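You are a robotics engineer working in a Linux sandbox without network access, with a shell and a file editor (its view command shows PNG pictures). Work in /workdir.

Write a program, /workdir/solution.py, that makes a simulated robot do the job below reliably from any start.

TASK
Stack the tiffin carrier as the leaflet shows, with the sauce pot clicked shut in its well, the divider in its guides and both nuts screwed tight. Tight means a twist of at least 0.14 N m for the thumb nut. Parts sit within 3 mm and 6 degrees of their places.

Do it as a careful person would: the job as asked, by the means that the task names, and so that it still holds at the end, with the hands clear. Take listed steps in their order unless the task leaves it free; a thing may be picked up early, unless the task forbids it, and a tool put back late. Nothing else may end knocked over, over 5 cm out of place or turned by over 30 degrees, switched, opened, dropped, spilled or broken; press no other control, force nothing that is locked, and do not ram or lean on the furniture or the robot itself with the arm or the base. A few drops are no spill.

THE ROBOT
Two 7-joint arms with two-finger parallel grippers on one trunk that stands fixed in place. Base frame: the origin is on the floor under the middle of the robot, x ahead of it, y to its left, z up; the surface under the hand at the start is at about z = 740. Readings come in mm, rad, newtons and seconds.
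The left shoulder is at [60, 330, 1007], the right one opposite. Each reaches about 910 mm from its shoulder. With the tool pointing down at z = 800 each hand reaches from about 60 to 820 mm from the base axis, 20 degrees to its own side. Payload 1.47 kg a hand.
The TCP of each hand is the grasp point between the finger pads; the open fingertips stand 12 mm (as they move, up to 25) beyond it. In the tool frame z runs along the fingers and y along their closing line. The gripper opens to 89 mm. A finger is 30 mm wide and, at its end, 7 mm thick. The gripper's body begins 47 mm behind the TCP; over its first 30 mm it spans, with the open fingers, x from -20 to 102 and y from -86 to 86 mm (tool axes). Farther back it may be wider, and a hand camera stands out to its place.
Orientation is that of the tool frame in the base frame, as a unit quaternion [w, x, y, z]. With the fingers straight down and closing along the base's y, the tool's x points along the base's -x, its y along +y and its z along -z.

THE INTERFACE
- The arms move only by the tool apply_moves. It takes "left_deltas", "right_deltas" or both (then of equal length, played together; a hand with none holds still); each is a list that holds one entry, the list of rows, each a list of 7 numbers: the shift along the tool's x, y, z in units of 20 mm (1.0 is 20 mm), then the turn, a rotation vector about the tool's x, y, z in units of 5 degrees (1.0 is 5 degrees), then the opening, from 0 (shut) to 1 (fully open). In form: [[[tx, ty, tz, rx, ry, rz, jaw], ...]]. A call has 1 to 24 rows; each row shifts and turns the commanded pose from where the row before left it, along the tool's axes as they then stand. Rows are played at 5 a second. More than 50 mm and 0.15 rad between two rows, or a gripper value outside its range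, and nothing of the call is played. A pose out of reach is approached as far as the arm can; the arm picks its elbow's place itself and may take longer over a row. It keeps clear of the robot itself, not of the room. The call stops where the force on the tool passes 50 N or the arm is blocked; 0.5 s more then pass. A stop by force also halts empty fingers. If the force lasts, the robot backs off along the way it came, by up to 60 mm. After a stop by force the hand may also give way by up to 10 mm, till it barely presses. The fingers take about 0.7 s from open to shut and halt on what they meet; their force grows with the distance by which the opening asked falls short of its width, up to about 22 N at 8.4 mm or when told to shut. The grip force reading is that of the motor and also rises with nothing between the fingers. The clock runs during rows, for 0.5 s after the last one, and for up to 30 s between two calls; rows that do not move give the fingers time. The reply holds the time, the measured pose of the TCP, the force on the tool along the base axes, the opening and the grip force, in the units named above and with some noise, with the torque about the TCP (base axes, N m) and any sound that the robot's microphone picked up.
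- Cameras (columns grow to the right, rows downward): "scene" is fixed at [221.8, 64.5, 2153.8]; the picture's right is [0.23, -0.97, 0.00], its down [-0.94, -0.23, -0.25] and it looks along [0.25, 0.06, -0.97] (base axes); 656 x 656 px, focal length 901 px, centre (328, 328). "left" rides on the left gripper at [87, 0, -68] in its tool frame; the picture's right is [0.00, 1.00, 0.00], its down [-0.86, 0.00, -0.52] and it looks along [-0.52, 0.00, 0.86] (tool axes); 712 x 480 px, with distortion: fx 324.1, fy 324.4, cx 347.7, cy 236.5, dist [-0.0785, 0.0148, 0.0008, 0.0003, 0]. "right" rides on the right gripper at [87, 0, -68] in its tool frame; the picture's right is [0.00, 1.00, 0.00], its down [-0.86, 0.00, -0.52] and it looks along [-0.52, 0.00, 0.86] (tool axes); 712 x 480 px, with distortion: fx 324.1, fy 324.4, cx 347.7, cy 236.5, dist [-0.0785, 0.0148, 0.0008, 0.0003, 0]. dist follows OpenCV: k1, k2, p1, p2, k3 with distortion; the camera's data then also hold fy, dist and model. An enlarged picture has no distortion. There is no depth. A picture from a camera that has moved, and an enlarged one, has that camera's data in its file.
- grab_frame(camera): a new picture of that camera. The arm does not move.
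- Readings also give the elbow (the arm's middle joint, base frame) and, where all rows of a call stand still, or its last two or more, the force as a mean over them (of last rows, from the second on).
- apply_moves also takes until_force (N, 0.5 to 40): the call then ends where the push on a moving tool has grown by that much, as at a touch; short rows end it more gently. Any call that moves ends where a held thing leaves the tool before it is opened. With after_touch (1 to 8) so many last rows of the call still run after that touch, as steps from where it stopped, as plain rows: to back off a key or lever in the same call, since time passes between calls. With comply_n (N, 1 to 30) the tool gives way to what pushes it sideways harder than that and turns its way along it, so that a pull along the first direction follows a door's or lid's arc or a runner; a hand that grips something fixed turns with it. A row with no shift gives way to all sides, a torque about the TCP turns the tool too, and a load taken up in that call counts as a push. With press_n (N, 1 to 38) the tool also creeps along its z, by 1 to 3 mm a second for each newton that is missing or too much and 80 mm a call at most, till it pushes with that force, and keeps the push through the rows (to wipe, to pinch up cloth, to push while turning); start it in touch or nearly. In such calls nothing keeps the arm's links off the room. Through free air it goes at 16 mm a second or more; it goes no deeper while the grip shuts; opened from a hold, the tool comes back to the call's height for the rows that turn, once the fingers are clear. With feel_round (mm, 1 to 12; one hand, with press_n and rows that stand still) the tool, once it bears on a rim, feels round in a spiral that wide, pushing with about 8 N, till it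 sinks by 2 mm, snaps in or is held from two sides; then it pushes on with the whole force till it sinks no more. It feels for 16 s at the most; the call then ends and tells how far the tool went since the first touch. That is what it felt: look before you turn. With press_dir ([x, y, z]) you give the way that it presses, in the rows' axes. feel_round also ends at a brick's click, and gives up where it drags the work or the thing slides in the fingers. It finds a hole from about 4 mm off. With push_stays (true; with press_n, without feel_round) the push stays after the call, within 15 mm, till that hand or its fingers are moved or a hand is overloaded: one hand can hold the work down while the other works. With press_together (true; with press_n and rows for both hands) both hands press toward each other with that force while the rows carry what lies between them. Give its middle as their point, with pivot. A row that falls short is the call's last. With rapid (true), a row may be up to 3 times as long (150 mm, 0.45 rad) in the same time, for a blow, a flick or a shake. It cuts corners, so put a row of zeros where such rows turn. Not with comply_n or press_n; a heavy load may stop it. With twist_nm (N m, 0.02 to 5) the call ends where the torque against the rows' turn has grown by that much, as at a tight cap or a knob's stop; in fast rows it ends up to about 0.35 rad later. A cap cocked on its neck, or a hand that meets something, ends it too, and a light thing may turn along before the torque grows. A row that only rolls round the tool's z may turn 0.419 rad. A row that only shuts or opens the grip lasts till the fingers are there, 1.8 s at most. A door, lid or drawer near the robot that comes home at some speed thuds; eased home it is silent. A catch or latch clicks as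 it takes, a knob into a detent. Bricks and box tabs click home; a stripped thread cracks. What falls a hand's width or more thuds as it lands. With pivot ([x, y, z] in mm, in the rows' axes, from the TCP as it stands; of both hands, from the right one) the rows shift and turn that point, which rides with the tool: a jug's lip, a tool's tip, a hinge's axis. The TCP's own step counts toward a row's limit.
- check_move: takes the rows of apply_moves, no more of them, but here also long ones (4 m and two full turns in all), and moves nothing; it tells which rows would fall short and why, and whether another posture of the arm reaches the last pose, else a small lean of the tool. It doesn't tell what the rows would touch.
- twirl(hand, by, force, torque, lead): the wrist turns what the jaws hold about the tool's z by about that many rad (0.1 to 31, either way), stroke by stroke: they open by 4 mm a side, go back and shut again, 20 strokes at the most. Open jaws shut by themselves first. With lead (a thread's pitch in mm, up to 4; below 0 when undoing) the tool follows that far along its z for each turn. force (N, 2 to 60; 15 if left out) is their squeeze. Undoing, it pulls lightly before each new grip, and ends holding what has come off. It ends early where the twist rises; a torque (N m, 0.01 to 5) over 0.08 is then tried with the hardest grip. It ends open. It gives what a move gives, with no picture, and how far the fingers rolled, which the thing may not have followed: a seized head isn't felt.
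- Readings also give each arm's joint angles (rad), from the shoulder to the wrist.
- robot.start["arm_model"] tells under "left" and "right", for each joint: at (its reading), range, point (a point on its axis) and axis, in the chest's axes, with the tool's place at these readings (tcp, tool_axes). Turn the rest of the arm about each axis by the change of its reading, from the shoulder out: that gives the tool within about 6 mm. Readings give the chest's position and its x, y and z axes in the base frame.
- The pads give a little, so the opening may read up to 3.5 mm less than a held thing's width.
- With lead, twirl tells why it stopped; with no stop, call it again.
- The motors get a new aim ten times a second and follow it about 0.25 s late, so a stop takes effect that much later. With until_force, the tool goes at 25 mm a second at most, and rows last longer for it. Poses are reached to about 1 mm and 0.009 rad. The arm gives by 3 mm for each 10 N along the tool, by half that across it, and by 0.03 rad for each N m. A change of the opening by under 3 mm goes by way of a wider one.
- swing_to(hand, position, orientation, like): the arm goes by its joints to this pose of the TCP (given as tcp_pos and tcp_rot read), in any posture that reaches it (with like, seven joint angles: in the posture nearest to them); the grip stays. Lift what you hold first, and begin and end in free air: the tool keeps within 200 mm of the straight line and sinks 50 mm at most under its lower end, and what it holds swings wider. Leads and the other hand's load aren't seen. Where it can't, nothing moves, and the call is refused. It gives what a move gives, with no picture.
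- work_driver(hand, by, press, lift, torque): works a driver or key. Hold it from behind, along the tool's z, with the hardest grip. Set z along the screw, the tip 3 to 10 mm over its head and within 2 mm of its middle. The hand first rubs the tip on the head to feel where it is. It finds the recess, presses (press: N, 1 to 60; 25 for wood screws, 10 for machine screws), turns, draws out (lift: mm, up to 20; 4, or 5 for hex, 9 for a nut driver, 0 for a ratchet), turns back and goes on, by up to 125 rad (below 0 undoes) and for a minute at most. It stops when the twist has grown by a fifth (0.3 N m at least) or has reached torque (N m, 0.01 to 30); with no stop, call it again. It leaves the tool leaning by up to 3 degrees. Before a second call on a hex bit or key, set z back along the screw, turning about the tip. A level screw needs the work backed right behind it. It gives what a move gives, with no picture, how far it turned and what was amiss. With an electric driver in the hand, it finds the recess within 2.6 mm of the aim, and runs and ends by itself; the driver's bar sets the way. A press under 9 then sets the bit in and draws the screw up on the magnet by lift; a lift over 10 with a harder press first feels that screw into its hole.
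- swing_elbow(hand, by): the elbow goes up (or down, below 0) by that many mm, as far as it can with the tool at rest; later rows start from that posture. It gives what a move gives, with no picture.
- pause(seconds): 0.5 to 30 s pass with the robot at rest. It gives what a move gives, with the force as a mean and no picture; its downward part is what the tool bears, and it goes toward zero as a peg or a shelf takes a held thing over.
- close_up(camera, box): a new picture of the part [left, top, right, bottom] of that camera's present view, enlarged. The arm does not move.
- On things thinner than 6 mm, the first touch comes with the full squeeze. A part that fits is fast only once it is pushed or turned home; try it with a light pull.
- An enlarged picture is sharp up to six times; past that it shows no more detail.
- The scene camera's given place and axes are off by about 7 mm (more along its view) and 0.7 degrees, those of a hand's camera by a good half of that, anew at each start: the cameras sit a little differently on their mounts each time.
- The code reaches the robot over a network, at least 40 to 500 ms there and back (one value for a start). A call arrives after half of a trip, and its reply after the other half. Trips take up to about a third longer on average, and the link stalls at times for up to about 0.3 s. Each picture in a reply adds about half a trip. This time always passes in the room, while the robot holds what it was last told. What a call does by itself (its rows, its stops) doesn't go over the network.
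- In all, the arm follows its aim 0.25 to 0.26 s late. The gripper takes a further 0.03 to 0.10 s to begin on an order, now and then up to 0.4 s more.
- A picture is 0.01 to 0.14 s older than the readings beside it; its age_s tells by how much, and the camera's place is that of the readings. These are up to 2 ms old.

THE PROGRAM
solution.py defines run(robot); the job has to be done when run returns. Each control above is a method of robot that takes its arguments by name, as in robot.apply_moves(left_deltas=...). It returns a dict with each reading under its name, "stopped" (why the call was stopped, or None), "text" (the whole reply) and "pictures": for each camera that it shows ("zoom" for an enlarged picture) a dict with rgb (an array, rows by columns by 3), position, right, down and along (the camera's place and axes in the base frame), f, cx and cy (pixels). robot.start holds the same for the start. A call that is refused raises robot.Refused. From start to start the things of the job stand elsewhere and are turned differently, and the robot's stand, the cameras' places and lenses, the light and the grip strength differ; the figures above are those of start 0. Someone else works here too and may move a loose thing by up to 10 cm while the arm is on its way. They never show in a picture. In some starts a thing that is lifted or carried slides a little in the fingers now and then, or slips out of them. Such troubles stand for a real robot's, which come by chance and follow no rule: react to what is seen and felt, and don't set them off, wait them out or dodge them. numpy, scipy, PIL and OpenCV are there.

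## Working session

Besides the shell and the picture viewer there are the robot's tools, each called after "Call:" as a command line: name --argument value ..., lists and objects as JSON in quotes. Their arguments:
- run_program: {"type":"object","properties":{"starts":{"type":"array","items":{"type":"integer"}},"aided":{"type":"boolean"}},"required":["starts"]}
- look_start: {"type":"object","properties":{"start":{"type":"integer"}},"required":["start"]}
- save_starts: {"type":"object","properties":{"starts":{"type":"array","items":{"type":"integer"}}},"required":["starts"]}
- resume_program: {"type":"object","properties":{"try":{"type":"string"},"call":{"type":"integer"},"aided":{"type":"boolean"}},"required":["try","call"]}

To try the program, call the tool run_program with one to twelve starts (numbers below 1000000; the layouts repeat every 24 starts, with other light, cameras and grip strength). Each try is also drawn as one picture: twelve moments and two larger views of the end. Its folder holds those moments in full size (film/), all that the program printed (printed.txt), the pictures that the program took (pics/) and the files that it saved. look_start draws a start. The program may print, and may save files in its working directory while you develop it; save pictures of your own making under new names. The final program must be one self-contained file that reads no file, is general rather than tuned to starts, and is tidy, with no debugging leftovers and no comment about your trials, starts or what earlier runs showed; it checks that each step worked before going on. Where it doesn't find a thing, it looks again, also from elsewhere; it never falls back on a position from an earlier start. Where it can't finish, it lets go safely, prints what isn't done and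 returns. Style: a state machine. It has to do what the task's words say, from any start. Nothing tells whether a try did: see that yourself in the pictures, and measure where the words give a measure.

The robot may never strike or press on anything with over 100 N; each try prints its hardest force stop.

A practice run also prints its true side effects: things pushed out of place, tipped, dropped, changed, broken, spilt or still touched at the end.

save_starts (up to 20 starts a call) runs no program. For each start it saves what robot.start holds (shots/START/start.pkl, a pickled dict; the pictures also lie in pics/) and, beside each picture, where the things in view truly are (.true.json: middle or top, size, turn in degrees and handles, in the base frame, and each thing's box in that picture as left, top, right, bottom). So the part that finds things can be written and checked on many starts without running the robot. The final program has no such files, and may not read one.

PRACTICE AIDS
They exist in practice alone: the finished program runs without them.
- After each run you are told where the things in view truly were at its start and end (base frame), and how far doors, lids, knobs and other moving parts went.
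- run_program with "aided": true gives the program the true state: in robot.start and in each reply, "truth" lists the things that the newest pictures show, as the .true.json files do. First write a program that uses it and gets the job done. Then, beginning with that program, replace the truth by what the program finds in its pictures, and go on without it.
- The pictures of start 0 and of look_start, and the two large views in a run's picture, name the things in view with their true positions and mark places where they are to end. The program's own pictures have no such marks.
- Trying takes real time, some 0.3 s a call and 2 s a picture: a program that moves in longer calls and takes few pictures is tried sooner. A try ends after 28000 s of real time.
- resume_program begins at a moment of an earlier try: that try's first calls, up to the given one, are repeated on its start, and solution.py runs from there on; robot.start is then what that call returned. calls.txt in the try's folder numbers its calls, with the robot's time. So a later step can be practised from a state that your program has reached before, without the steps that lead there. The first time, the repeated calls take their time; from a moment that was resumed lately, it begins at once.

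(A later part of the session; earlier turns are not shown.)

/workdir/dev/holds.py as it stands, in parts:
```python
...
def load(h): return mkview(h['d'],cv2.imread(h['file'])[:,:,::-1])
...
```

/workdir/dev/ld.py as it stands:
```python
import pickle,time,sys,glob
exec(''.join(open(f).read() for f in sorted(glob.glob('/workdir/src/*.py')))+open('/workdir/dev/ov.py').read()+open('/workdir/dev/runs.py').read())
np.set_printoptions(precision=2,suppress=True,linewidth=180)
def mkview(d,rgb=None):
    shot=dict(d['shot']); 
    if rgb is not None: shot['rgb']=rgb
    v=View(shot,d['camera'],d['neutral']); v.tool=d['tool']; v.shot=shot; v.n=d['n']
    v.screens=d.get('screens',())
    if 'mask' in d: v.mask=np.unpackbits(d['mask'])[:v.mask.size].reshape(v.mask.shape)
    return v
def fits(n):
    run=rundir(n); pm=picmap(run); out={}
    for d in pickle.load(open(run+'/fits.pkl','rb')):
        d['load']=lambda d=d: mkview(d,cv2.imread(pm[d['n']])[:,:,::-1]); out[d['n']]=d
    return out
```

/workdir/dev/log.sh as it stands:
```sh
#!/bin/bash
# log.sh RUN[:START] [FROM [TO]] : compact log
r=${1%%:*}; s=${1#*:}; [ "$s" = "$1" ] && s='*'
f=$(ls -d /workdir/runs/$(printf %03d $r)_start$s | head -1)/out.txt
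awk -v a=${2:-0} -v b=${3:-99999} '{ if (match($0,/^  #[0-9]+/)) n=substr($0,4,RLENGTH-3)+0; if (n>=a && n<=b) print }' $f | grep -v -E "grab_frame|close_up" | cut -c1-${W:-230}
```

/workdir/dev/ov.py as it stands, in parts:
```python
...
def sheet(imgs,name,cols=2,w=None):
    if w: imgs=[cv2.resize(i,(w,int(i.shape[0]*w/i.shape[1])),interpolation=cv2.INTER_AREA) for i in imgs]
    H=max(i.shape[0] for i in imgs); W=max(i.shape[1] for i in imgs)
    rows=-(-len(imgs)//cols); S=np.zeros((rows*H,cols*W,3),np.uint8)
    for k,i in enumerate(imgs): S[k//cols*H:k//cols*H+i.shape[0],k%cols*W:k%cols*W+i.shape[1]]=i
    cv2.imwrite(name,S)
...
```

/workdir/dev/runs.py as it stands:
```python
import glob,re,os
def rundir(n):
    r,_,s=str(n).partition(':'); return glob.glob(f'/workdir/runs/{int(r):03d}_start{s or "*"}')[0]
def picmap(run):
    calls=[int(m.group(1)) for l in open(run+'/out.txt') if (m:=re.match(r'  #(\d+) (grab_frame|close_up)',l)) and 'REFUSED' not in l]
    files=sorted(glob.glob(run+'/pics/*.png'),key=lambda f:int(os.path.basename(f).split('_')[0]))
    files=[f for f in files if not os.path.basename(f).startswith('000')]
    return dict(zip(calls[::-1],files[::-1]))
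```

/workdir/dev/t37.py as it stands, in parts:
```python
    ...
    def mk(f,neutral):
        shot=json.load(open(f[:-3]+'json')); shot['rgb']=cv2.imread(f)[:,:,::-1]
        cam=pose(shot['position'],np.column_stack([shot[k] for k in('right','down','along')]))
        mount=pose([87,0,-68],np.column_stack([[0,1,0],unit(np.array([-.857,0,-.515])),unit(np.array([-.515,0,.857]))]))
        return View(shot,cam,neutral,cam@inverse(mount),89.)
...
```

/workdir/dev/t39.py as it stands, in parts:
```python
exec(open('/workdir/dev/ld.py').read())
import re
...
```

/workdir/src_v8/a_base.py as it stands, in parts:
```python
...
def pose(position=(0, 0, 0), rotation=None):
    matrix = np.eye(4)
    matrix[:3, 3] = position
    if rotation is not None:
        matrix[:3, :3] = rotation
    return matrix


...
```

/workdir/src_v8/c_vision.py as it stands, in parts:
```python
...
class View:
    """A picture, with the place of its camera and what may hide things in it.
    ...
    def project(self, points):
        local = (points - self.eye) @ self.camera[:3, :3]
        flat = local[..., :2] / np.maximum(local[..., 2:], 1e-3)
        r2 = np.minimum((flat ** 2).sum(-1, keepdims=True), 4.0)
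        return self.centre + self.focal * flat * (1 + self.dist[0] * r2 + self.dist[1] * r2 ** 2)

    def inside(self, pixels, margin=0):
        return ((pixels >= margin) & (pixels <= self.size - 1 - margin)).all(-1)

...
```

View /workdir/dev/o.png

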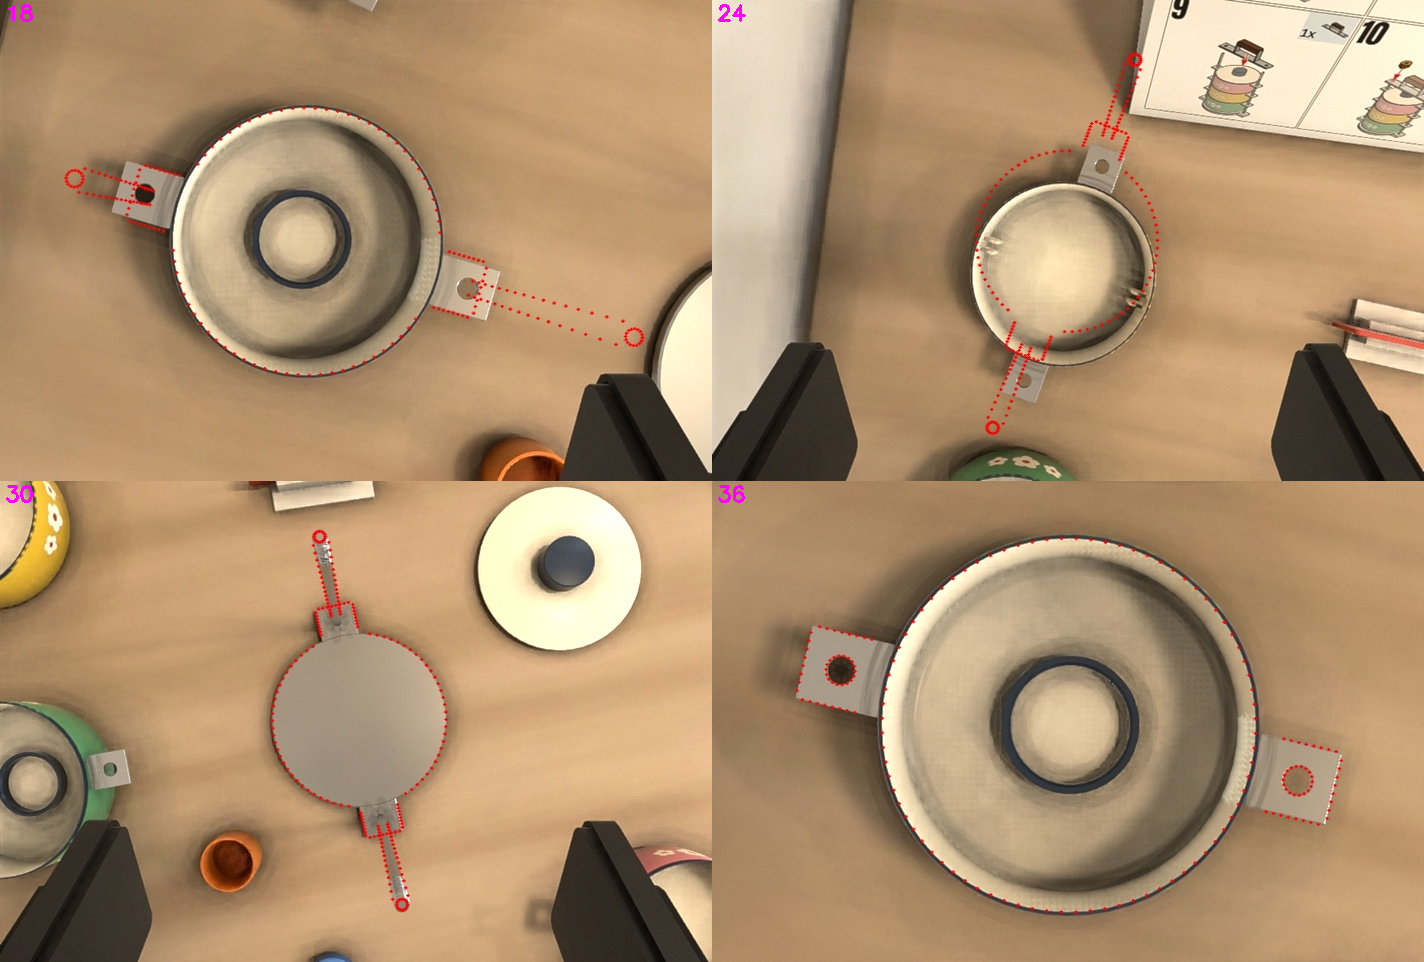

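```bash
cd /workdir; cat dev/ed.py; W=190 dev/log.sh 26:96 505 560; ls runs/026_start96 | head -20; ls runs/026_start96/film
```

```text
def sub(f,a,b,n=1):
    f={'a':'a_base','b':'b_parts','c':'c_vision','d':'d_room','e':'e_arm','f':'f_plan','g':'g_job'}.get(f,f); f=f if '/' in f else f'/workdir/src/{f}.py'
    s=open(f).read(); assert s.count(a)==n,(f,a,s.count(a)); open(f,'w').write(s.replace(a,b))
def between_marks(f,a,b,new):
    f={'a':'a_base','b':'b_parts','c':'c_vision','d':'d_room','e':'e_arm','f':'f_plan','g':'g_job'}.get(f,f); f=f if '/' in f else f'/workdir/src/{f}.py'
    s=open(f).read(); assert s.count(a)==1,(a,s.count(a)); i=s.index(a); j=s.index(b,i+1) if b else len(s); open(f,'w').write(s[:i]+new+s[j:])
  #505 715s pause r [600.2, -40.0, 849.7] w18.1 F[0.29, 0.03, -1.24] M[0.0, 0.02, 0.01]  
 FIT read_hold handle_edges #506 at [600.1  -40.24 797.98] yaw 16.0 tilt 0.3 moved [ 0.24 -0.19  0.18] [-0.09 -0.09  0.18] agree 0.88
  #507 718s apply11 r [600.1, -40.6, 800.6] w18.1 F[1.5, 1.1, -0.7] M[-0.04, 0.0, -0.04] {'until_force': 5} 
  #508 721s apply14 r [600.3, -41.1, 791.9] w18.1 F[0.1, -0.3, -2.5] M[-0.01, 0.02, -0.01] {'until_force': 2.5, 'comply_n': 2} stopped in row 11: TOUCH 
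   height 0.3 tilt 0.2 (ease_down)
  #509 722s apply2 r [600.3, -41.1, 791.8] w36.6 F[0.05, -0.09, -0.3] M[0.0, -0.01, 0.01]  
  #510 724s apply4 r [592.3, -43.1, 834.6] w36.6 F[0.1, -0.1, -0.2] M[0.03, 0.0, 0.01]  
== state_find_part step 7 call 510 real 1171
  #511 726s apply8 r [591.9, -42.4, 1024.3] w36.6 F[-0.7, 1.4, 0.6] M[0.01, 0.03, 0.01]  
  #512 728s swing r [430.8, -261.6, 1042.1] w36.6 F[0.8, -0.1, 0.1] M[0.0, 0.02, -0.02]  
  #513 730s swing r [269.9, -480.2, 1060.5] w36.6 F[0.2, -0.4, 0.8] M[0.01, -0.04, 0.02]  
  #514 732s swing l [571.0, -14.9, 1025.2] w88.7 F[-0.4, -0.7, -0.2] M[-0.03, 0.01, 0.01]  
  #515 733s apply1 l [570.6, -15.0, 1021.6] w88.7 F[-0.4, 0.5, -0.1] M[0.01, -0.01, 0.05]  
  #516 734s pause l [570.6, -14.9, 1021.7] w88.7 F[-0.2, 0.17, -0.12] M[0.03, 0.03, 0.0]  
 SPOT #517 handle: [600. -41.]
 FIT fit_level handle_edges #518 at [599.89 -40.76 740.  ] yaw 15.7 tilt 0.0 moved [-0.25 -0.05  0.  ] [ 0.    0.   -0.01] agree 0.96
== state_pick step 7 call 518 real 1185
 PICK left lean 0 skew 0 at [599.89 -40.76 789.3 ] heading 16 gap 59.9 relay None
  #519 736s apply2 l [570.6, -14.9, 1021.7] w35.9 F[0.07, -0.07, -0.08] M[-0.01, 0.01, 0.02]  
  #520 736s apply1 l [570.8, -15.0, 1025.0] w35.9 F[-0.7, -0.4, -0.2] M[0.0, -0.02, -0.02]  
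  #521 738s swing l [593.1, -36.1, 1025.3] w35.9 F[0.4, 0.2, -0.5] M[-0.03, 0.0, 0.02]  
  #522 741s apply8 l [599.9, -41.5, 845.1] w35.9 F[0.3, 0.2, 0.1] M[-0.02, -0.01, -0.03]  
  #523 742s pause l [600.1, -41.6, 845.6] w35.9 F[0.25, 0.09, -0.06] M[-0.02, -0.01, -0.01]  
 FIT fit_level handle_edges #524 at [600.15 -40.35 740.  ] yaw 15.3 tilt 0.0 moved [0.26 0.41 0.  ] [ 0.    0.   -0.36] agree 0.80
  #525 743s apply2 l [598.8, -41.8, 824.9] w35.9 F[0.4, -0.4, 0.4] M[0.01, -0.02, 0.03]  
   miss [-1.35 -1.45  0.6 ]
  #526 745s apply8 l [600.2, -40.3, 789.1] w35.9 F[0.0, 0.4, -0.6] M[-0.02, -0.02, 0.01] {'until_force': 6} 
  #527 747s apply2 l [600.2, -40.3, 789.2] w18.0 F[0.21, 0.02, 0.4] M[0.06, -0.08, 0.02]  
  #528 748s pause l [600.1, -40.2, 789.2] w18.0 F[-0.12, 0.1, 0.73] M[0.0, -0.03, 0.0]  
 FIT fit_level handle_edges #529 at [600.29 -39.88 740.  ] yaw 15.4 tilt 0.0 moved [0.14 0.47 0.  ] [0.   0.   0.04] agree 0.94
 FIT read_hold handle_edges #529 at [600.33 -39.79 739.85] yaw 15.3 tilt 0.4 moved [ 0.04  0.09 -0.15] [ 0.33 -0.19 -0.06] agree 0.94
  #530 749s apply4 l [600.7, -39.6, 814.5] w18.0 F[-1.0, 0.0, -1.5] M[0.02, -0.01, 0.02]  
== state_align step 7 call 530 real 1205
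  #531 751s apply9 l [599.7, -40.5, 963.9] w0.0 F[-0.6, -0.3, 1.9] M[0.0, -0.06, -0.03]  stopped in row 8: the held thing left the tool; the commanded pose is now the measured one
!! TROUBLE state_align the left hand was stopped: stopped in row 8 (left hand): the held thing left the tool; the commanded pose is now the measured one
ALIGN: the left hand was stopped: stopped in row 8 (left hand): the held thing left the tool; the commanded pose is now the measured one
== state_recover step 7 call 531 real 1209
  #532 752s pause l [599.0, -40.4, 959.8] w0.0 F[-0.04, -0.01, -0.03] M[-0.01, 0.02, 0.01]  
  #533 754s apply2 l [598.9, -40.2, 959.7] w8.0 F[0.29, 0.15, 0.07] M[0.03, 0.02, 0.04]  
   miss [-0.8  0.3 -4.2]
  #534 755s apply3 l [596.1, -38.5, 1020.9] w8.0 F[0.9, 0.2, 0.4] M[0.01, -0.01, 0.02]  
   miss [ 0.5  -0.56 -4.1 ]
== state_find_carrier step 7 call 534 real 1212
  #535 756s apply1 l [596.0, -38.6, 1021.2] w8.0 F[-0.1, -0.1, -0.3] M[0.0, 0.02, 0.02]  
   miss [-0.1 -0.1 -3.8]
  #536 757s apply2 l [595.9, -38.6, 1021.5] w89.0 F[-0.23, 0.12, -0.23] M[0.0, -0.01, 0.03]  
   miss [-0.2  -0.1  -3.35]
  #537 758s apply1 l [595.9, -38.6, 1021.6] w89.0 F[-0.1, 0.1, -0.3] M[-0.02, 0.02, 0.01]  
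   miss [ 0.   0.  -3.4]
  #538 760s swing l [570.4, 189.4, 1024.9] w89.0 F[0.3, 0.2, -0.8] M[0.01, -0.02, -0.01]  
  #539 761s apply1 l [570.5, 188.9, 1022.3] w89.0 F[-0.9, -0.8, 0.3] M[-0.03, 0.0, 0.03]  
  #540 762s pause l [570.5, 188.9, 1022.2] w89.0 F[-0.13, -0.07, 0.31] M[-0.01, 0.04, -0.02]  
 FIT fit_level carrier_edges #542 at [607.78 175.   740.  ] yaw 94.7 tilt 0.0 moved [-0.22 -0.5   0.  ] [0.   0.   0.71] agree 0.79
== state_find_part step 7 call 542 real 1223
  #543 764s apply1 l [569.9, 188.5, 1024.9] w89.0 F[-0.5, -0.5, 0.3] M[0.0, 0.01, 0.03]  
  #544 765s swing l [582.3, 333.0, 1025.1] w89.0 F[0.0, -1.0, 0.2] M[0.02, 0.0, -0.01]  
  #545 767s apply1 l [582.2, 335.0, 1021.7] w89.0 F[-0.3, -0.7, 0.4] M[-0.02, -0.01, -0.05]  
  #546 768s pause l [582.1, 334.9, 1021.5] w89.0 F[-0.22, 0.05, -0.05] M[0.02, 0.01, 0.02]  
 SPOT #547 handle: 
  #548 769s apply1 l [581.9, 334.9, 1024.9] w89.0 F[0.4, 0.3, 1.0] M[0.01, 0.03, 0.01]  
  #549 770s swing l [489.3, 82.4, 1024.9] w89.0 F[1.1, -0.9, -0.4] M[-0.03, 0.03, 0.0]  
  #550 771s apply1 l [488.8, 82.6, 1021.6] w89.0 F[-0.5, -0.8, -0.4] M[0.01, 0.03, -0.01]  
  #551 772s pause l [488.8, 82.8, 1021.5] w89.0 F[0.12, 0.16, -0.01] M[0.02, 0.02, -0.03]  
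 SPOT #552 handle: 
  #553 773s apply1 l [488.9, 83.0, 1024.6] w89.0 F[0.2, 0.3, 0.1] M[0.0, -0.01, -0.03]  
  #554 776s swing l [670.7, -61.2, 1025.8] w89.0 F[-0.5, 0.0, -0.2] M[-0.01, 0.04, 0.02]  
  #555 776s apply1 l [670.1, -60.3, 1021.9] w89.0 F[0.2, 0.1, 0.1] M[-0.02, 0.02, 0.0]  
  #556 777s pause l [670.3, -60.2, 1021.8] w89.0 F[0.15, -0.14, -0.18] M[-0.04, -0.02, -0.01]  
 SPOT #557 handle: 
  #558 778s apply1 l [670.3, -60.2, 1025.1] w89.0 F[-0.5, 0.3, 0.3] M[0.02, 0.01, 0.03]  
  #559 780s swing l [703.7, 193.7, 1025.2] w89.0 F[-0.3, -0.1, -0.3] M[-0.01, -0.03, -0.03]  
  #560 780s apply1 l [704.0, 192.0, 1021.9] w89.0 F[-0.1, 0.1, 0.0] M[0.0, -0.03, 0.0]  
calls.txt
f0018_fit_level_frame_edges.jpg
f0018_fit_roughly_frame_edges.jpg
f0024_fit_level_tin_edges.jpg
f0024_fit_roughly_tin_edges.jpg
f0057_fit_level_tin_edges.jpg
f0096_fit_level_carrier_edges.jpg
f0102_fit_level_tin_edges.jpg
f0113_fit_level_tin_edges.jpg
f0118_fit_level_tin_edges.jpg
f0118_read_hold_tin_edges.jpg
f0124_read_hold_tin_edges.jpg
f0125_state_align_posts.jpg
f0129_read_hold_tin_edges.jpg
f0133_read_hold_tin_edges.jpg
f0143_read_hold_tin_edges.jpg
f0148_fit_level_tin_edges.jpg
f0155_fit_level_pot_edges.jpg
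f0166_fit_level_pot_edges.jpg
f0171_fit_level_pot_edges.jpg
00_0s.png
01_50s.png
02_90s.png
03_128s.png
04_190s.png
05_261s.png
06_362s.png
07_497s.png
08_690s.png
09_808s.png
10_944s.png
11_1100s.png
```

```bash
cd /workdir; W=190 dev/log.sh 26:111 560 600
```

```text
  #560 860s apply1 l [683.1, -160.9, 1015.2] w88.7 F[0.4, 0.1, 0.9] M[-0.04, 0.04, 0.03]  
  #561 861s pause l [683.4, -160.6, 1014.7] w88.7 F[0.16, -0.03, 0.1] M[-0.01, 0.0, 0.02]  
 SPOT #562 handle: [ 722. -177.]
 FIT fit_level handle_edges #563 at [ 722.19 -176.7   740.  ] yaw 164.4 tilt 0.0 moved [-0.12  0.04  0.  ] [ 0.    0.   -0.11] agree 0.99
  #564 863s apply1 l [683.2, -160.4, 1024.0] w88.7 F[1.2, 0.2, -0.5] M[-0.04, -0.05, 0.01]  
  #565 865s swing l [526.9, -77.4, 1024.8] w88.7 F[0.0, 1.4, 0.4] M[-0.03, -0.03, -0.05]  
  #566 866s apply1 l [525.6, -77.8, 1014.4] w88.7 F[0.4, -0.5, 0.0] M[0.0, 0.01, -0.02]  
  #567 868s pause l [525.6, -77.7, 1014.5] w88.7 F[0.11, -0.02, 0.18] M[0.01, -0.03, -0.05]  
== state_pick step 7 call 568 real 1244
 PICK right lean 0 skew 0 at [ 722.19 -176.7   776.27] heading 74 gap 29.2 relay [ 560. -100.]
  #569 869s apply1 l [525.0, -77.7, 1024.7] w88.7 F[0.3, -0.8, 0.1] M[0.01, -0.01, 0.05]  
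  #570 871s swing l [329.6, 319.9, 1059.9] w88.7 F[-0.5, 0.9, 0.5] M[0.0, -0.01, 0.02]  
  #571 873s apply2 r [270.0, -480.1, 1059.6] w89.0 F[-0.05, 0.1, -0.06] M[-0.03, 0.01, 0.01]  
  #572 875s swing r [480.7, -331.3, 1042.3] w89.0 F[-0.2, 0.7, 0.4] M[-0.01, 0.0, 0.0]  
  #573 876s swing r [691.2, -183.9, 1024.7] w89.0 F[0.4, 0.0, -1.0] M[-0.03, 0.03, 0.01]  
  #574 880s apply8 r [722.9, -177.0, 833.4] w89.0 F[0.0, 0.2, -0.4] M[-0.02, 0.02, -0.02]  
   miss [ 0.71 -0.3   2.13]
  #575 881s pause r [722.7, -177.0, 833.0] w89.0 F[-0.18, 0.07, 0.07] M[0.02, -0.01, 0.02]  
 FIT fit_level handle_edges #576 at [ 722.22 -176.19  740.  ] yaw 164.0 tilt 0.0 moved [0.03 0.51 0.  ] [ 0.    0.   -0.36] agree 0.85
  #577 883s apply2 r [721.9, -175.8, 811.4] w89.0 F[-0.2, -0.2, 0.1] M[0.01, 0.02, 0.0]  
  #578 886s apply8 r [722.3, -175.6, 776.1] w89.0 F[-1.1, -0.3, 0.0] M[-0.03, 0.01, 0.01] {'until_force': 6} 
  #579 887s apply2 r [722.5, -175.5, 776.5] w71.0 F[-0.14, -0.28, 0.16] M[0.01, 0.03, -0.01]  
  #580 888s pause r [722.3, -175.6, 776.5] w71.0 F[0.06, -0.01, 0.38] M[-0.05, 0.01, 0.0]  
 FIT fit_level handle_edges #581 at [ 721.94 -176.58  740.  ] yaw 163.8 tilt 0.0 moved [-0.28 -0.39  0.  ] [ 0.    0.   -0.21] agree 0.71
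 FIT read_hold handle_edges #581 at [ 722.41 -176.15  740.43] yaw 163.6 tilt 1.7 moved [0.48 0.43 0.43] [-1.62 -0.29 -0.21] agree 0.85
  #582 891s apply4 r [721.7, -175.8, 800.1] w71.0 F[0.5, 0.1, -1.8] M[0.03, 0.0, -0.01]  
== state_set_down step 7 call 582 real 1270
  #583 893s apply9 r [689.3, -183.5, 1023.2] w70.8 F[0.1, -0.2, -0.8] M[-0.03, 0.01, 0.01]  
   miss [-1.23 -0.45 -1.8 ]
  #584 895s swing r [559.4, -98.9, 1024.6] w70.8 F[-0.1, -0.2, -1.7] M[0.01, 0.01, 0.0]  
  #585 898s apply8 r [558.6, -98.7, 863.1] w0.0 F[-0.7, 0.7, -3.3] M[0.02, 0.01, 0.02]  heard: thud | stopped in row 8: the held thing left the tool; the commanded pose is now the measured o
!! TROUBLE state_set_down the right hand was stopped: stopped in row 8 (right hand): the held thing left the tool; the commanded pose is now the measured one
SET_DOWN: the right hand was stopped: stopped in row 8 (right hand): the held thing left the tool; the commanded pose is now the measured one
== state_recover step 7 call 585 real 1278
  #586 899s pause r [560.2, -97.4, 867.6] w0.0 F[0.13, 0.14, -0.07] M[0.04, -0.01, 0.0]  
  #587 900s apply2 r [560.2, -97.4, 867.5] w8.1 F[0.33, -0.1, 0.29] M[0.02, 0.01, -0.01]  
   miss [1.6 1.3 4.4]
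  #588 902s apply7 r [559.1, -97.1, 1029.1] w8.1 F[-0.5, 0.0, -0.1] M[0.04, -0.01, 0.0]  
   miss [-1.1  0.3  4.1]
== state_find_carrier step 7 call 588 real 1281
  #589 904s swing r [269.5, -479.8, 1059.8] w8.1 F[1.1, 0.2, -0.5] M[-0.05, -0.01, 0.0]  
  #590 906s swing l [589.1, 168.6, 1025.3] w88.7 F[0.0, -0.3, 0.3] M[0.03, 0.01, 0.0]  
  #591 907s apply1 l [590.0, 168.9, 1015.3] w88.7 F[-0.8, -0.3, 0.1] M[-0.01, -0.02, -0.05]  
  #592 909s pause l [590.0, 169.1, 1015.5] w88.7 F[-0.04, -0.06, -0.14] M[0.03, 0.0, 0.01]  
 FIT fit_level carrier_edges #594 at [629.79 163.8  740.  ] yaw 89.0 tilt 0.0 moved [0.29 0.8  0.  ] [ 0.  0. -1.] agree 0.75
== state_find_part step 7 call 594 real 1292
  #595 911s apply1 l [591.0, 169.5, 1025.0] w88.7 F[-0.1, 0.0, 0.6] M[-0.01, -0.01, 0.0]  
  #596 912s swing l [579.7, 325.2, 1024.9] w88.7 F[-0.9, -0.5, -0.2] M[0.0, 0.02, 0.04]  
  #597 913s apply1 l [579.2, 324.8, 1015.1] w88.7 F[-0.6, -0.2, 0.4] M[0.01, -0.02, -0.04]  
  #598 914s pause l [579.1, 324.7, 1015.1] w88.7 F[0.02, -0.13, 0.34] M[-0.01, -0.01, 0.0]  
 SPOT #599 handle: 
  #600 916s apply1 l [579.0, 324.0, 1024.8] w88.7 F[1.2, -0.4, 0.0] M[0.01, 0.0, -0.04]  
```

```bash
cd /workdir; python3 - <<'E'
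exec(open('/workdir/dev/ld.py').read())
import re
ims=[]
for key,pt,ns in (('026:96',(606,-66,750),range(547,580)),('026:111',(545,-130,750),range(599,630))):
    run=rundir(key); pm=picmap(run); k=0
    for n in ns:
        if n in pm and 'left' in pm[n]:
            shot=json.load(open(pm[n][:-3]+'json')); im=cv2.imread(pm[n]); shot['rgb']=im[:,:,::-1]
            cam=pose(shot['position'],np.column_stack([shot[k_] for k_ in('right','down','along')]))
            v=View(shot,cam); p=v.project(np.array(pt,float))
            if v.inside(p,40) and k<4:
                k+=1; x,y=p.astype(int); c=cv2.getRectSubPix(im,(150,150),(float(x),float(y))); c=cv2.resize(c,None,fx=2.4,fy=2.4,interpolation=cv2.INTER_CUBIC)
                c=np.clip(c*1.3,0,255).astype(np.uint8); cv2.putText(c,f'{key} {n}',(5,20),0,0.6,(255,0,255),2); ims.append(c)
sheet(ims,'/workdir/dev/o.png',4,None)
E
```

```text
Traceback (most recent call last):
  File "<stdin>", line 8, in <module>
NameError: name 'json' is not defined. Did you forget to import 'json'?
```

View /workdir/dev/o.png

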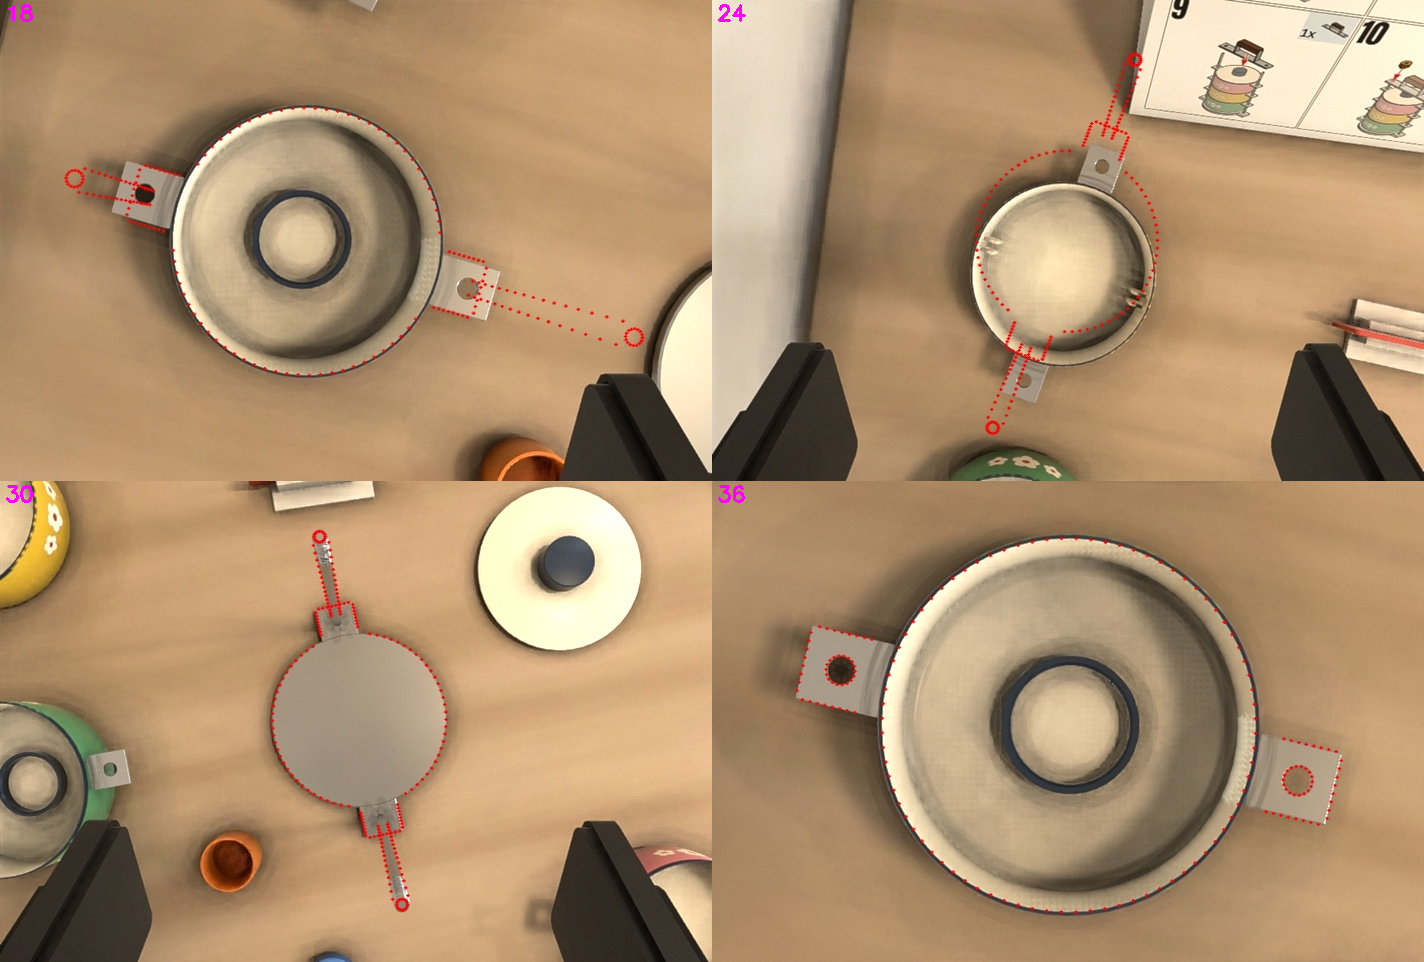

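```bash
cd /workdir; W=190 dev/log.sh 26:118 596 700 | grep -v -E "pause|miss"
```

```text
  #596 926s apply2 l [488.5, 54.3, 1015.7] w42.3 F[-0.06, -0.06, -0.1] M[0.0, 0.0, 0.03]  
  #597 927s apply1 l [487.6, 55.3, 1024.7] w42.3 F[-0.7, -0.9, 0.0] M[0.04, -0.01, -0.01]  
  #598 929s swing l [518.0, 39.4, 1025.5] w42.3 F[0.6, 0.0, 0.7] M[-0.01, -0.01, 0.0]  
  #599 932s apply8 l [516.9, 40.9, 827.1] w42.3 F[-0.6, 0.7, 0.0] M[-0.02, 0.01, 0.03]  
 FIT fit_level nut_edges #601 at [518.27  40.15 740.  ] yaw 90.0 tilt 0.0 moved [0.39 0.65 0.  ] [0. 0. 0.] agree 1.00
  #602 934s apply2 l [518.0, 40.9, 807.2] w42.3 F[0.4, -0.9, 0.3] M[0.01, -0.03, 0.01]  
  #603 937s apply8 l [518.4, 39.1, 771.4] w42.3 F[0.6, 0.8, -0.2] M[-0.01, 0.02, 0.01] {'until_force': 6} 
  #604 938s apply2 l [518.7, 39.2, 771.9] w24.2 F[0.17, 0.08, 0.17] M[0.01, -0.01, 0.01]  
 FIT fit_level nut_edges #606 at [517.88  39.11 740.  ] yaw 90.0 tilt 0.0 moved [-0.39 -1.04  0.  ] [0. 0. 0.] agree 1.00
 FIT read_hold nut_edges #606 at [518.46  39.05 740.6 ] yaw 90.0 tilt 0.2 moved [ 0.58 -0.06  0.6 ] [-0.13  0.2  -0.  ] agree 1.00
  #607 942s apply4 l [518.8, 39.7, 797.1] w24.2 F[0.1, 0.4, -1.0] M[-0.02, 0.01, 0.0]  
== state_align step 8 call 607 real 1407
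  #608 944s apply10 l [520.1, 39.3, 940.0] w0.0 F[0.7, 0.3, 1.1] M[-0.04, 0.06, 0.01]  stopped in row 7: the held thing left the tool; the commanded pose is now the measured one
!! TROUBLE state_align the left hand was stopped: stopped in row 7 (left hand): the held thing left the tool; the commanded pose is now the measured one
ALIGN: the left hand was stopped: stopped in row 7 (left hand): the held thing left the tool; the commanded pose is now the measured one
== state_recover step 8 call 608 real 1411
  #610 947s apply2 l [518.9, 38.9, 936.5] w8.3 F[-0.22, -0.15, 0.24] M[-0.02, 0.0, 0.03]  
  #611 948s apply4 l [517.2, 39.4, 1021.0] w8.3 F[0.0, 0.2, -0.1] M[-0.02, 0.02, -0.01]  
== state_find_carrier step 8 call 611 real 1414
  #612 949s apply1 l [515.5, 40.0, 1021.7] w8.3 F[-0.1, 0.3, 0.3] M[-0.04, 0.0, -0.03]  
  #613 951s apply2 l [515.1, 39.6, 1021.5] w88.8 F[0.28, 0.11, -0.2] M[-0.01, -0.02, 0.02]  
  #614 952s apply1 l [513.9, 39.8, 1022.5] w88.8 F[0.1, -0.7, 0.3] M[0.0, 0.04, -0.01]  
  #615 954s swing l [559.4, 168.5, 1025.2] w88.8 F[0.3, -0.9, -0.9] M[-0.01, -0.01, 0.01]  
  #616 955s apply1 l [558.8, 167.3, 1017.3] w88.8 F[-0.6, 0.1, -0.2] M[0.04, 0.01, -0.01]  
 FIT fit_level carrier_edges #619 at [594.12 162.34 740.  ] yaw 92.5 tilt 0.0 moved [0.95 2.59 0.  ] [ 0.    0.   -0.22] agree 0.59
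== state_find_part step 8 call 619 real 1427
  #620 958s apply1 l [558.8, 167.4, 1024.9] w88.8 F[0.2, 0.5, -0.1] M[0.0, 0.03, 0.0]  
  #621 960s swing l [660.1, 138.8, 1025.5] w88.8 F[0.1, -0.1, -0.4] M[0.03, 0.01, 0.0]  
  #622 960s apply1 l [659.7, 138.8, 1016.5] w88.8 F[-0.4, -0.4, 0.0] M[-0.01, -0.04, -0.05]  
 SPOT #624 nut: [690. 134.]
 FIT fit_level nut_edges #625 at [690.45 133.2  740.  ] yaw 90.0 tilt 0.0 moved [-0.05 -0.8   0.  ] [0. 0. 0.] agree 1.00
!! TROUBLE state_find_part the nut is out of reach
FIND_PART: the nut is out of reach
== state_recover step 8 call 625 real 1440
  #626 969s apply2 l [659.7, 139.0, 1016.6] w88.8 F[0.05, 0.16, 0.07] M[-0.01, 0.02, 0.01]  
  #627 970s apply1 l [659.8, 138.5, 1024.6] w88.8 F[-0.3, -0.2, 0.2] M[0.03, 0.01, 0.01]  
== state_find_carrier step 8 call 627 real 1446
  #628 972s swing l [561.1, 170.5, 1025.1] w88.8 F[-0.4, -0.4, -0.4] M[-0.02, -0.02, -0.01]  
  #629 973s apply1 l [560.0, 170.8, 1015.6] w88.8 F[-0.8, 1.1, -0.5] M[-0.02, -0.05, 0.0]  
 FIT fit_level carrier_edges #632 at [594.12 161.77 740.  ] yaw 93.7 tilt 0.0 moved [1.   2.06 0.  ] [0.   0.   1.12] agree 0.66
== state_find_part step 8 call 632 real 1453
  #633 976s apply1 l [560.7, 170.8, 1024.6] w88.8 F[-0.1, 0.1, 0.0] M[-0.01, 0.0, -0.01]  
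  #634 978s swing l [657.3, 141.7, 1025.5] w88.8 F[-0.3, 1.2, -0.9] M[-0.02, 0.0, 0.01]  
  #635 979s apply1 l [657.5, 142.5, 1016.9] w88.8 F[0.6, 0.8, -0.1] M[-0.04, 0.01, 0.01]  
 SPOT #637 nut: [690. 134.]
 FIT fit_level nut_edges #638 at [690.24 132.95 740.  ] yaw 90.0 tilt 0.0 moved [-0.26 -1.05  0.  ] [0. 0. 0.] agree 1.00
!! TROUBLE state_find_part the nut is out of reach
FIND_PART: the nut is out of reach
== state_recover step 8 call 638 real 1467
  #639 987s apply2 l [657.5, 142.2, 1017.1] w88.8 F[-0.49, 0.08, -0.05] M[0.04, -0.02, 0.01]  
  #640 988s apply1 l [656.8, 142.7, 1025.3] w88.8 F[0.5, -0.6, -0.8] M[-0.01, -0.01, -0.03]  
== state_find_carrier step 8 call 640 real 1471
  #641 989s swing l [561.0, 170.1, 1024.9] w88.8 F[0.1, 0.1, -0.3] M[0.01, 0.05, -0.02]  
  #642 990s apply1 l [560.4, 168.9, 1017.2] w88.8 F[-0.4, 0.4, -0.3] M[0.0, 0.01, -0.02]  
 FIT fit_level carrier_edges #645 at [593.99 162.01 740.  ] yaw 93.7 tilt 0.0 moved [1.1  2.27 0.  ] [0.   0.   0.93] agree 0.64
== state_find_part step 8 call 645 real 1478
  #646 993s apply1 l [560.9, 168.8, 1024.8] w88.8 F[0.5, 0.1, 0.3] M[0.0, 0.0, 0.0]  
  #647 995s swing l [656.8, 141.5, 1024.8] w88.8 F[0.8, 0.6, 0.5] M[-0.01, 0.01, 0.01]  
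  #648 996s apply1 l [656.9, 140.9, 1016.5] w88.8 F[-0.6, -0.1, 0.1] M[0.01, 0.02, 0.03]  
 SPOT #650 nut: [690. 134.]
 FIT fit_level nut_edges #651 at [690.42 133.02 740.  ] yaw 90.0 tilt 0.0 moved [-0.08 -0.98  0.  ] [0. 0. 0.] agree 1.00
!! TROUBLE state_find_part the nut is out of reach
FIND_PART: the nut is out of reach
== state_recover step 8 call 651 real 1491
  #652 1004s apply2 l [656.9, 140.9, 1016.8] w88.8 F[-0.18, 0.06, -0.01] M[0.01, 0.01, -0.02]  
  #653 1005s apply1 l [656.0, 140.8, 1025.4] w88.8 F[0.0, 0.0, 0.1] M[0.01, -0.02, 0.04]  
== state_find_carrier step 8 call 653 real 1496
  #654 1007s swing l [561.2, 170.7, 1025.1] w88.8 F[0.1, -0.6, 0.2] M[0.01, 0.02, 0.01]  
  #655 1008s apply1 l [561.1, 169.8, 1017.2] w88.8 F[0.5, 0.1, 1.1] M[0.0, 0.0, 0.03]  
 FIT fit_level carrier_edges #658 at [594.22 162.24 740.  ] yaw 93.7 tilt 0.0 moved [1.12 2.5  0.  ] [0.   0.   0.74] agree 0.66
== state_find_part step 8 call 658 real 1504
  #659 1011s apply1 l [560.2, 169.2, 1026.0] w88.8 F[0.2, 0.3, 0.7] M[0.02, -0.02, 0.02]  
  #660 1012s swing l [656.9, 141.0, 1025.3] w88.8 F[0.0, -0.8, 0.1] M[-0.05, -0.02, -0.01]  
  #661 1013s apply1 l [656.1, 142.1, 1016.8] w88.8 F[-0.1, 0.1, 0.3] M[0.0, 0.0, 0.01]  
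 SPOT #663 nut: [690. 134.]
 FIT fit_level nut_edges #664 at [690.46 133.8  740.  ] yaw 90.0 tilt 0.0 moved [-0.04 -0.2   0.  ] [0. 0. 0.] agree 1.00
!! TROUBLE state_find_part the nut is out of reach
FIND_PART: the nut is out of reach
== state_recover step 8 call 664 real 1518
  #665 1022s apply2 l [656.3, 142.6, 1016.6] w88.8 F[0.26, -0.12, -0.09] M[0.02, 0.01, 0.0]  
  #666 1023s apply1 l [655.0, 141.8, 1024.6] w88.8 F[-0.8, 0.0, 0.5] M[0.02, -0.01, -0.03]  
== state_find_carrier step 8 call 666 real 1523
  #667 1025s swing l [561.3, 171.0, 1025.0] w88.8 F[-0.2, -0.5, -0.5] M[-0.01, -0.01, -0.03]  
  #668 1026s apply1 l [560.2, 170.0, 1017.0] w88.8 F[-0.4, 0.5, 0.6] M[-0.01, 0.02, -0.03]  
 FIT fit_level carrier_edges #671 at [593.94 162.   740.  ] yaw 92.4 tilt 0.0 moved [1.05 2.27 0.  ] [ 0.    0.   -0.61] agree 0.61
== state_find_part step 8 call 671 real 1530
  #672 1029s apply1 l [559.4, 169.0, 1026.5] w88.8 F[0.4, 0.9, 0.6] M[0.0, 0.0, 0.01]  
  #673 1030s swing l [657.9, 141.9, 1025.5] w88.8 F[0.6, 0.0, 0.2] M[-0.02, -0.01, -0.01]  
  #674 1031s apply1 l [656.9, 141.7, 1016.1] w88.8 F[-0.3, -0.4, -0.8] M[-0.02, 0.04, -0.02]  
 SPOT #676 nut: [690. 134.]
 FIT fit_level nut_edges #677 at [690.48 133.22 740.  ] yaw 90.0 tilt 0.0 moved [-0.02 -0.78  0.  ] [0. 0. 0.] agree 1.00
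  #678 1040s apply1 l [656.7, 141.3, 1025.3] w88.8 F[-0.1, 0.7, 0.0] M[-0.04, -0.02, -0.01]  
  #679 1041s swing l [569.8, -3.0, 1025.2] w88.8 F[0.8, -0.5, 0.4] M[-0.02, 0.01, -0.01]  
  #680 1042s apply1 l [569.9, -3.0, 1016.5] w88.8 F[0.4, 0.6, 0.4] M[-0.01, 0.03, -0.03]  
== state_pick step 8 call 682 real 1554
 PICK left lean 20 skew 0 at [690.89 133.63 775.77] heading -135 gap 0.1 relay [600.  20.]
  #683 1047s apply2 l [569.1, -3.2, 1016.6] w43.5 F[0.0, -0.13, -0.21] M[0.03, 0.0, -0.01]  
  #684 1048s apply1 l [567.7, -3.6, 1025.2] w43.5 F[-0.2, -0.1, -0.3] M[0.02, -0.01, -0.01]  
  #685 1051s swing l [643.2, 163.1, 1025.1] w43.5 F[-1.2, -0.8, 0.3] M[0.03, 0.02, -0.02]  
  #686 1053s apply8 l [695.7, 150.1, 826.0] w43.5 F[-1.0, -0.7, 0.5] M[-0.01, -0.01, 0.01]  
 FIT fit_level nut_edges #688 at [690.8  133.91 740.  ] yaw 90.0 tilt 0.0 moved [0.32 0.69 0.  ] [0. 0. 0.] agree 1.00
  #689 1056s apply2 l [700.1, 142.9, 808.1] w43.5 F[0.6, -0.3, 1.0] M[0.04, 0.03, -0.02]  
  #690 1058s apply7 l [691.2, 134.7, 776.8] w43.5 F[-0.7, 0.1, 0.3] M[0.0, 0.03, 0.0] {'until_force': 6} 
  #691 1059s apply2 l [691.3, 134.9, 777.1] w24.8 F[0.0, -0.18, -0.02] M[-0.01, 0.01, -0.01]  
 FIT fit_level nut_edges #693 at [690.42 134.09 740.  ] yaw 90.0 tilt 0.0 moved [-0.38  0.17  0.  ] [0. 0. 0.] agree 1.00
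 FIT read_hold nut_edges #693 at [690.29 133.97 740.31] yaw 90.0 tilt 0.2 moved [-0.13 -0.12  0.31] [ 0.16  0.11 -0.  ] agree 1.00
  #694 1063s apply4 l [692.4, 135.2, 800.9] w24.8 F[0.3, -0.8, -0.1] M[0.0, 0.01, 0.03]  
== state_set_down step 8 call 694 real 1574
  #695 1065s apply9 l [636.7, 150.8, 1024.1] w24.8 F[-0.2, -0.1, -1.0] M[0.01, 0.0, 0.0]  
!! TROUBLE state_set_down the left arm has no clear way to [ 554.   46. 1025.]
SET_DOWN: the left arm has no clear way to [ 554.   46. 1025.]
== state_recover step 8 call 695 real 1577
== state_set_down step 8 call 696 real 1579
!! TROUBLE state_set_down the left arm has no clear way to [ 554.   46. 1025.]
SET_DOWN: the left arm has no clear way to [ 554.   46. 1025.]
== state_recover step 8 call 696 real 1579
== state_set_down step 8 call 696 real 1580
!! TROUBLE state_set_down the left arm has no clear way to [ 554.   46. 1025.]
SET_DOWN: the left arm has no clear way to [ 554.   46. 1025.]
== state_recover step 8 call 696 real 1580
== state_set_down step 8 call 696 real 1581
!! TROUBLE state_set_down the left arm has no clear way to [ 554.   46. 1025.]
SET_DOWN: the left arm has no clear way to [ 554.   46. 1025.]
== state_give_up step 8 call 696 real 1581
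  #697 1070s swing l [642.2, 150.2, 1024.9] w24.8 F[-1.0, -0.5, -0.3] M[0.0, -0.03, 0.0]  
  #698 1073s apply8 l [692.4, 134.1, 837.0] w24.8 F[-0.1, -0.4, -0.1] M[0.01, -0.01, 0.01]  
 FIT read_hold nut_edges #700 at [691.18 133.1  799.68] yaw 90.0 tilt 0.1 moved [ 0.09  0.13 -0.23] [-0.08 -0.19  0.  ] agree 1.00
```

```bash
cd /workdir; python3 - <<'E'
import json
exec(open('/workdir/dev/ld.py').read())
ims=[]
for key,pt,ns in (('026:96',(606,-66,750),range(547,580)),('026:111',(545,-130,750),range(599,630)),('026:118',(488,54,750),range(612,690))):
    run=rundir(key); pm=picmap(run); k=0
    for n in ns:
        if n in pm and 'left' in pm[n]:
            shot=json.load(open(pm[n][:-3]+'json')); im=cv2.imread(pm[n]); shot['rgb']=im[:,:,::-1]
            cam=pose(shot['position'],np.column_stack([shot[k_] for k_ in('right','down','along')]))
            v=View(shot,cam); p=v.project(np.array(pt,float))
            if v.inside(p,40) and k<4:
                k+=1; x,y=p.astype(int); c=cv2.getRectSubPix(im,(150,150),(float(x),float(y))); c=cv2.resize(c,None,fx=2.4,fy=2.4,interpolation=cv2.INTER_CUBIC)
                c=np.clip(c*1.3,0,255).astype(np.uint8); cv2.putText(c,f'{key} {n}',(5,20),0,0.6,(255,0,255),2); ims.append(c)
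sheet(ims,'/workdir/dev/o.png',4,None)
E
for f in runs/*/out.txt; do awk -v f=$f '/^== /{st=$2" "$4} /^  #[0-9]+.*left the tool/{print f,st,$1,$2,$3,$4,$5,$6,$7}' $f; done; ls -d runs/0{19,2}* | wc -l
```

```text
runs/016_start22/out.txt state_set_down 7 #452 712s apply9 r [634.6, -169.7, 1017.6]
runs/016_start33/out.txt state_align 5 #398 746s swing l [490.1, -14.1, 1024.1]
runs/016_start33/out.txt state_set_down 6 #491 906s apply9 r [731.3, -60.1, 948.3]
runs/016_start8/out.txt state_align 6 #447 721s apply10 l [599.3, -40.1, 944.3]
runs/020_start40/out.txt state_align 4 #312 563s swing l [732.1, 85.0, 1024.7]
runs/020_start40/out.txt state_align 5 #390 690s swing l [421.6, -110.4, 1024.6]
runs/020_start40/out.txt state_align 5 #439 764s swing l [412.0, -104.9, 1024.6]
runs/024_start59/out.txt state_align 0 #135 212s apply9 l [483.4, 300.9, 1020.6]
runs/024_start59/out.txt state_set_down 7 #575 880s apply7 r [555.3, -101.1, 854.1]
runs/024_start69/out.txt state_recover 7 #535 860s apply7 r [559.8, -99.7, 949.2]
runs/025_start73/out.txt state_align 0 #127 198s swing l [654.1, 185.2, 1018.4]
runs/025_start75/out.txt state_align 7 #515 734s apply9 l [581.7, -58.9, 1004.0]
runs/025_start80/out.txt state_align 6 #486 716s apply10 l [601.6, -37.8, 969.0]
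runs/025_start80/out.txt state_align 6 #519 756s apply10 l [604.5, -37.7, 799.1]
runs/026_start111/out.txt state_align 5 #418 661s apply9 l [449.0, -100.8, 816.4]
runs/026_start111/out.txt state_align 6 #502 783s apply10 l [647.8, 2.3, 984.4]
runs/026_start111/out.txt state_set_down 7 #585 898s apply8 r [558.6, -98.7, 863.1]
runs/026_start118/out.txt state_align 5 #407 652s apply9 l [346.0, -75.3, 963.3]
runs/026_start118/out.txt state_align 8 #608 944s apply10 l [520.1, 39.3, 940.0]
runs/026_start96/out.txt state_align 7 #531 751s apply9 l [599.7, -40.5, 963.9]
56
```

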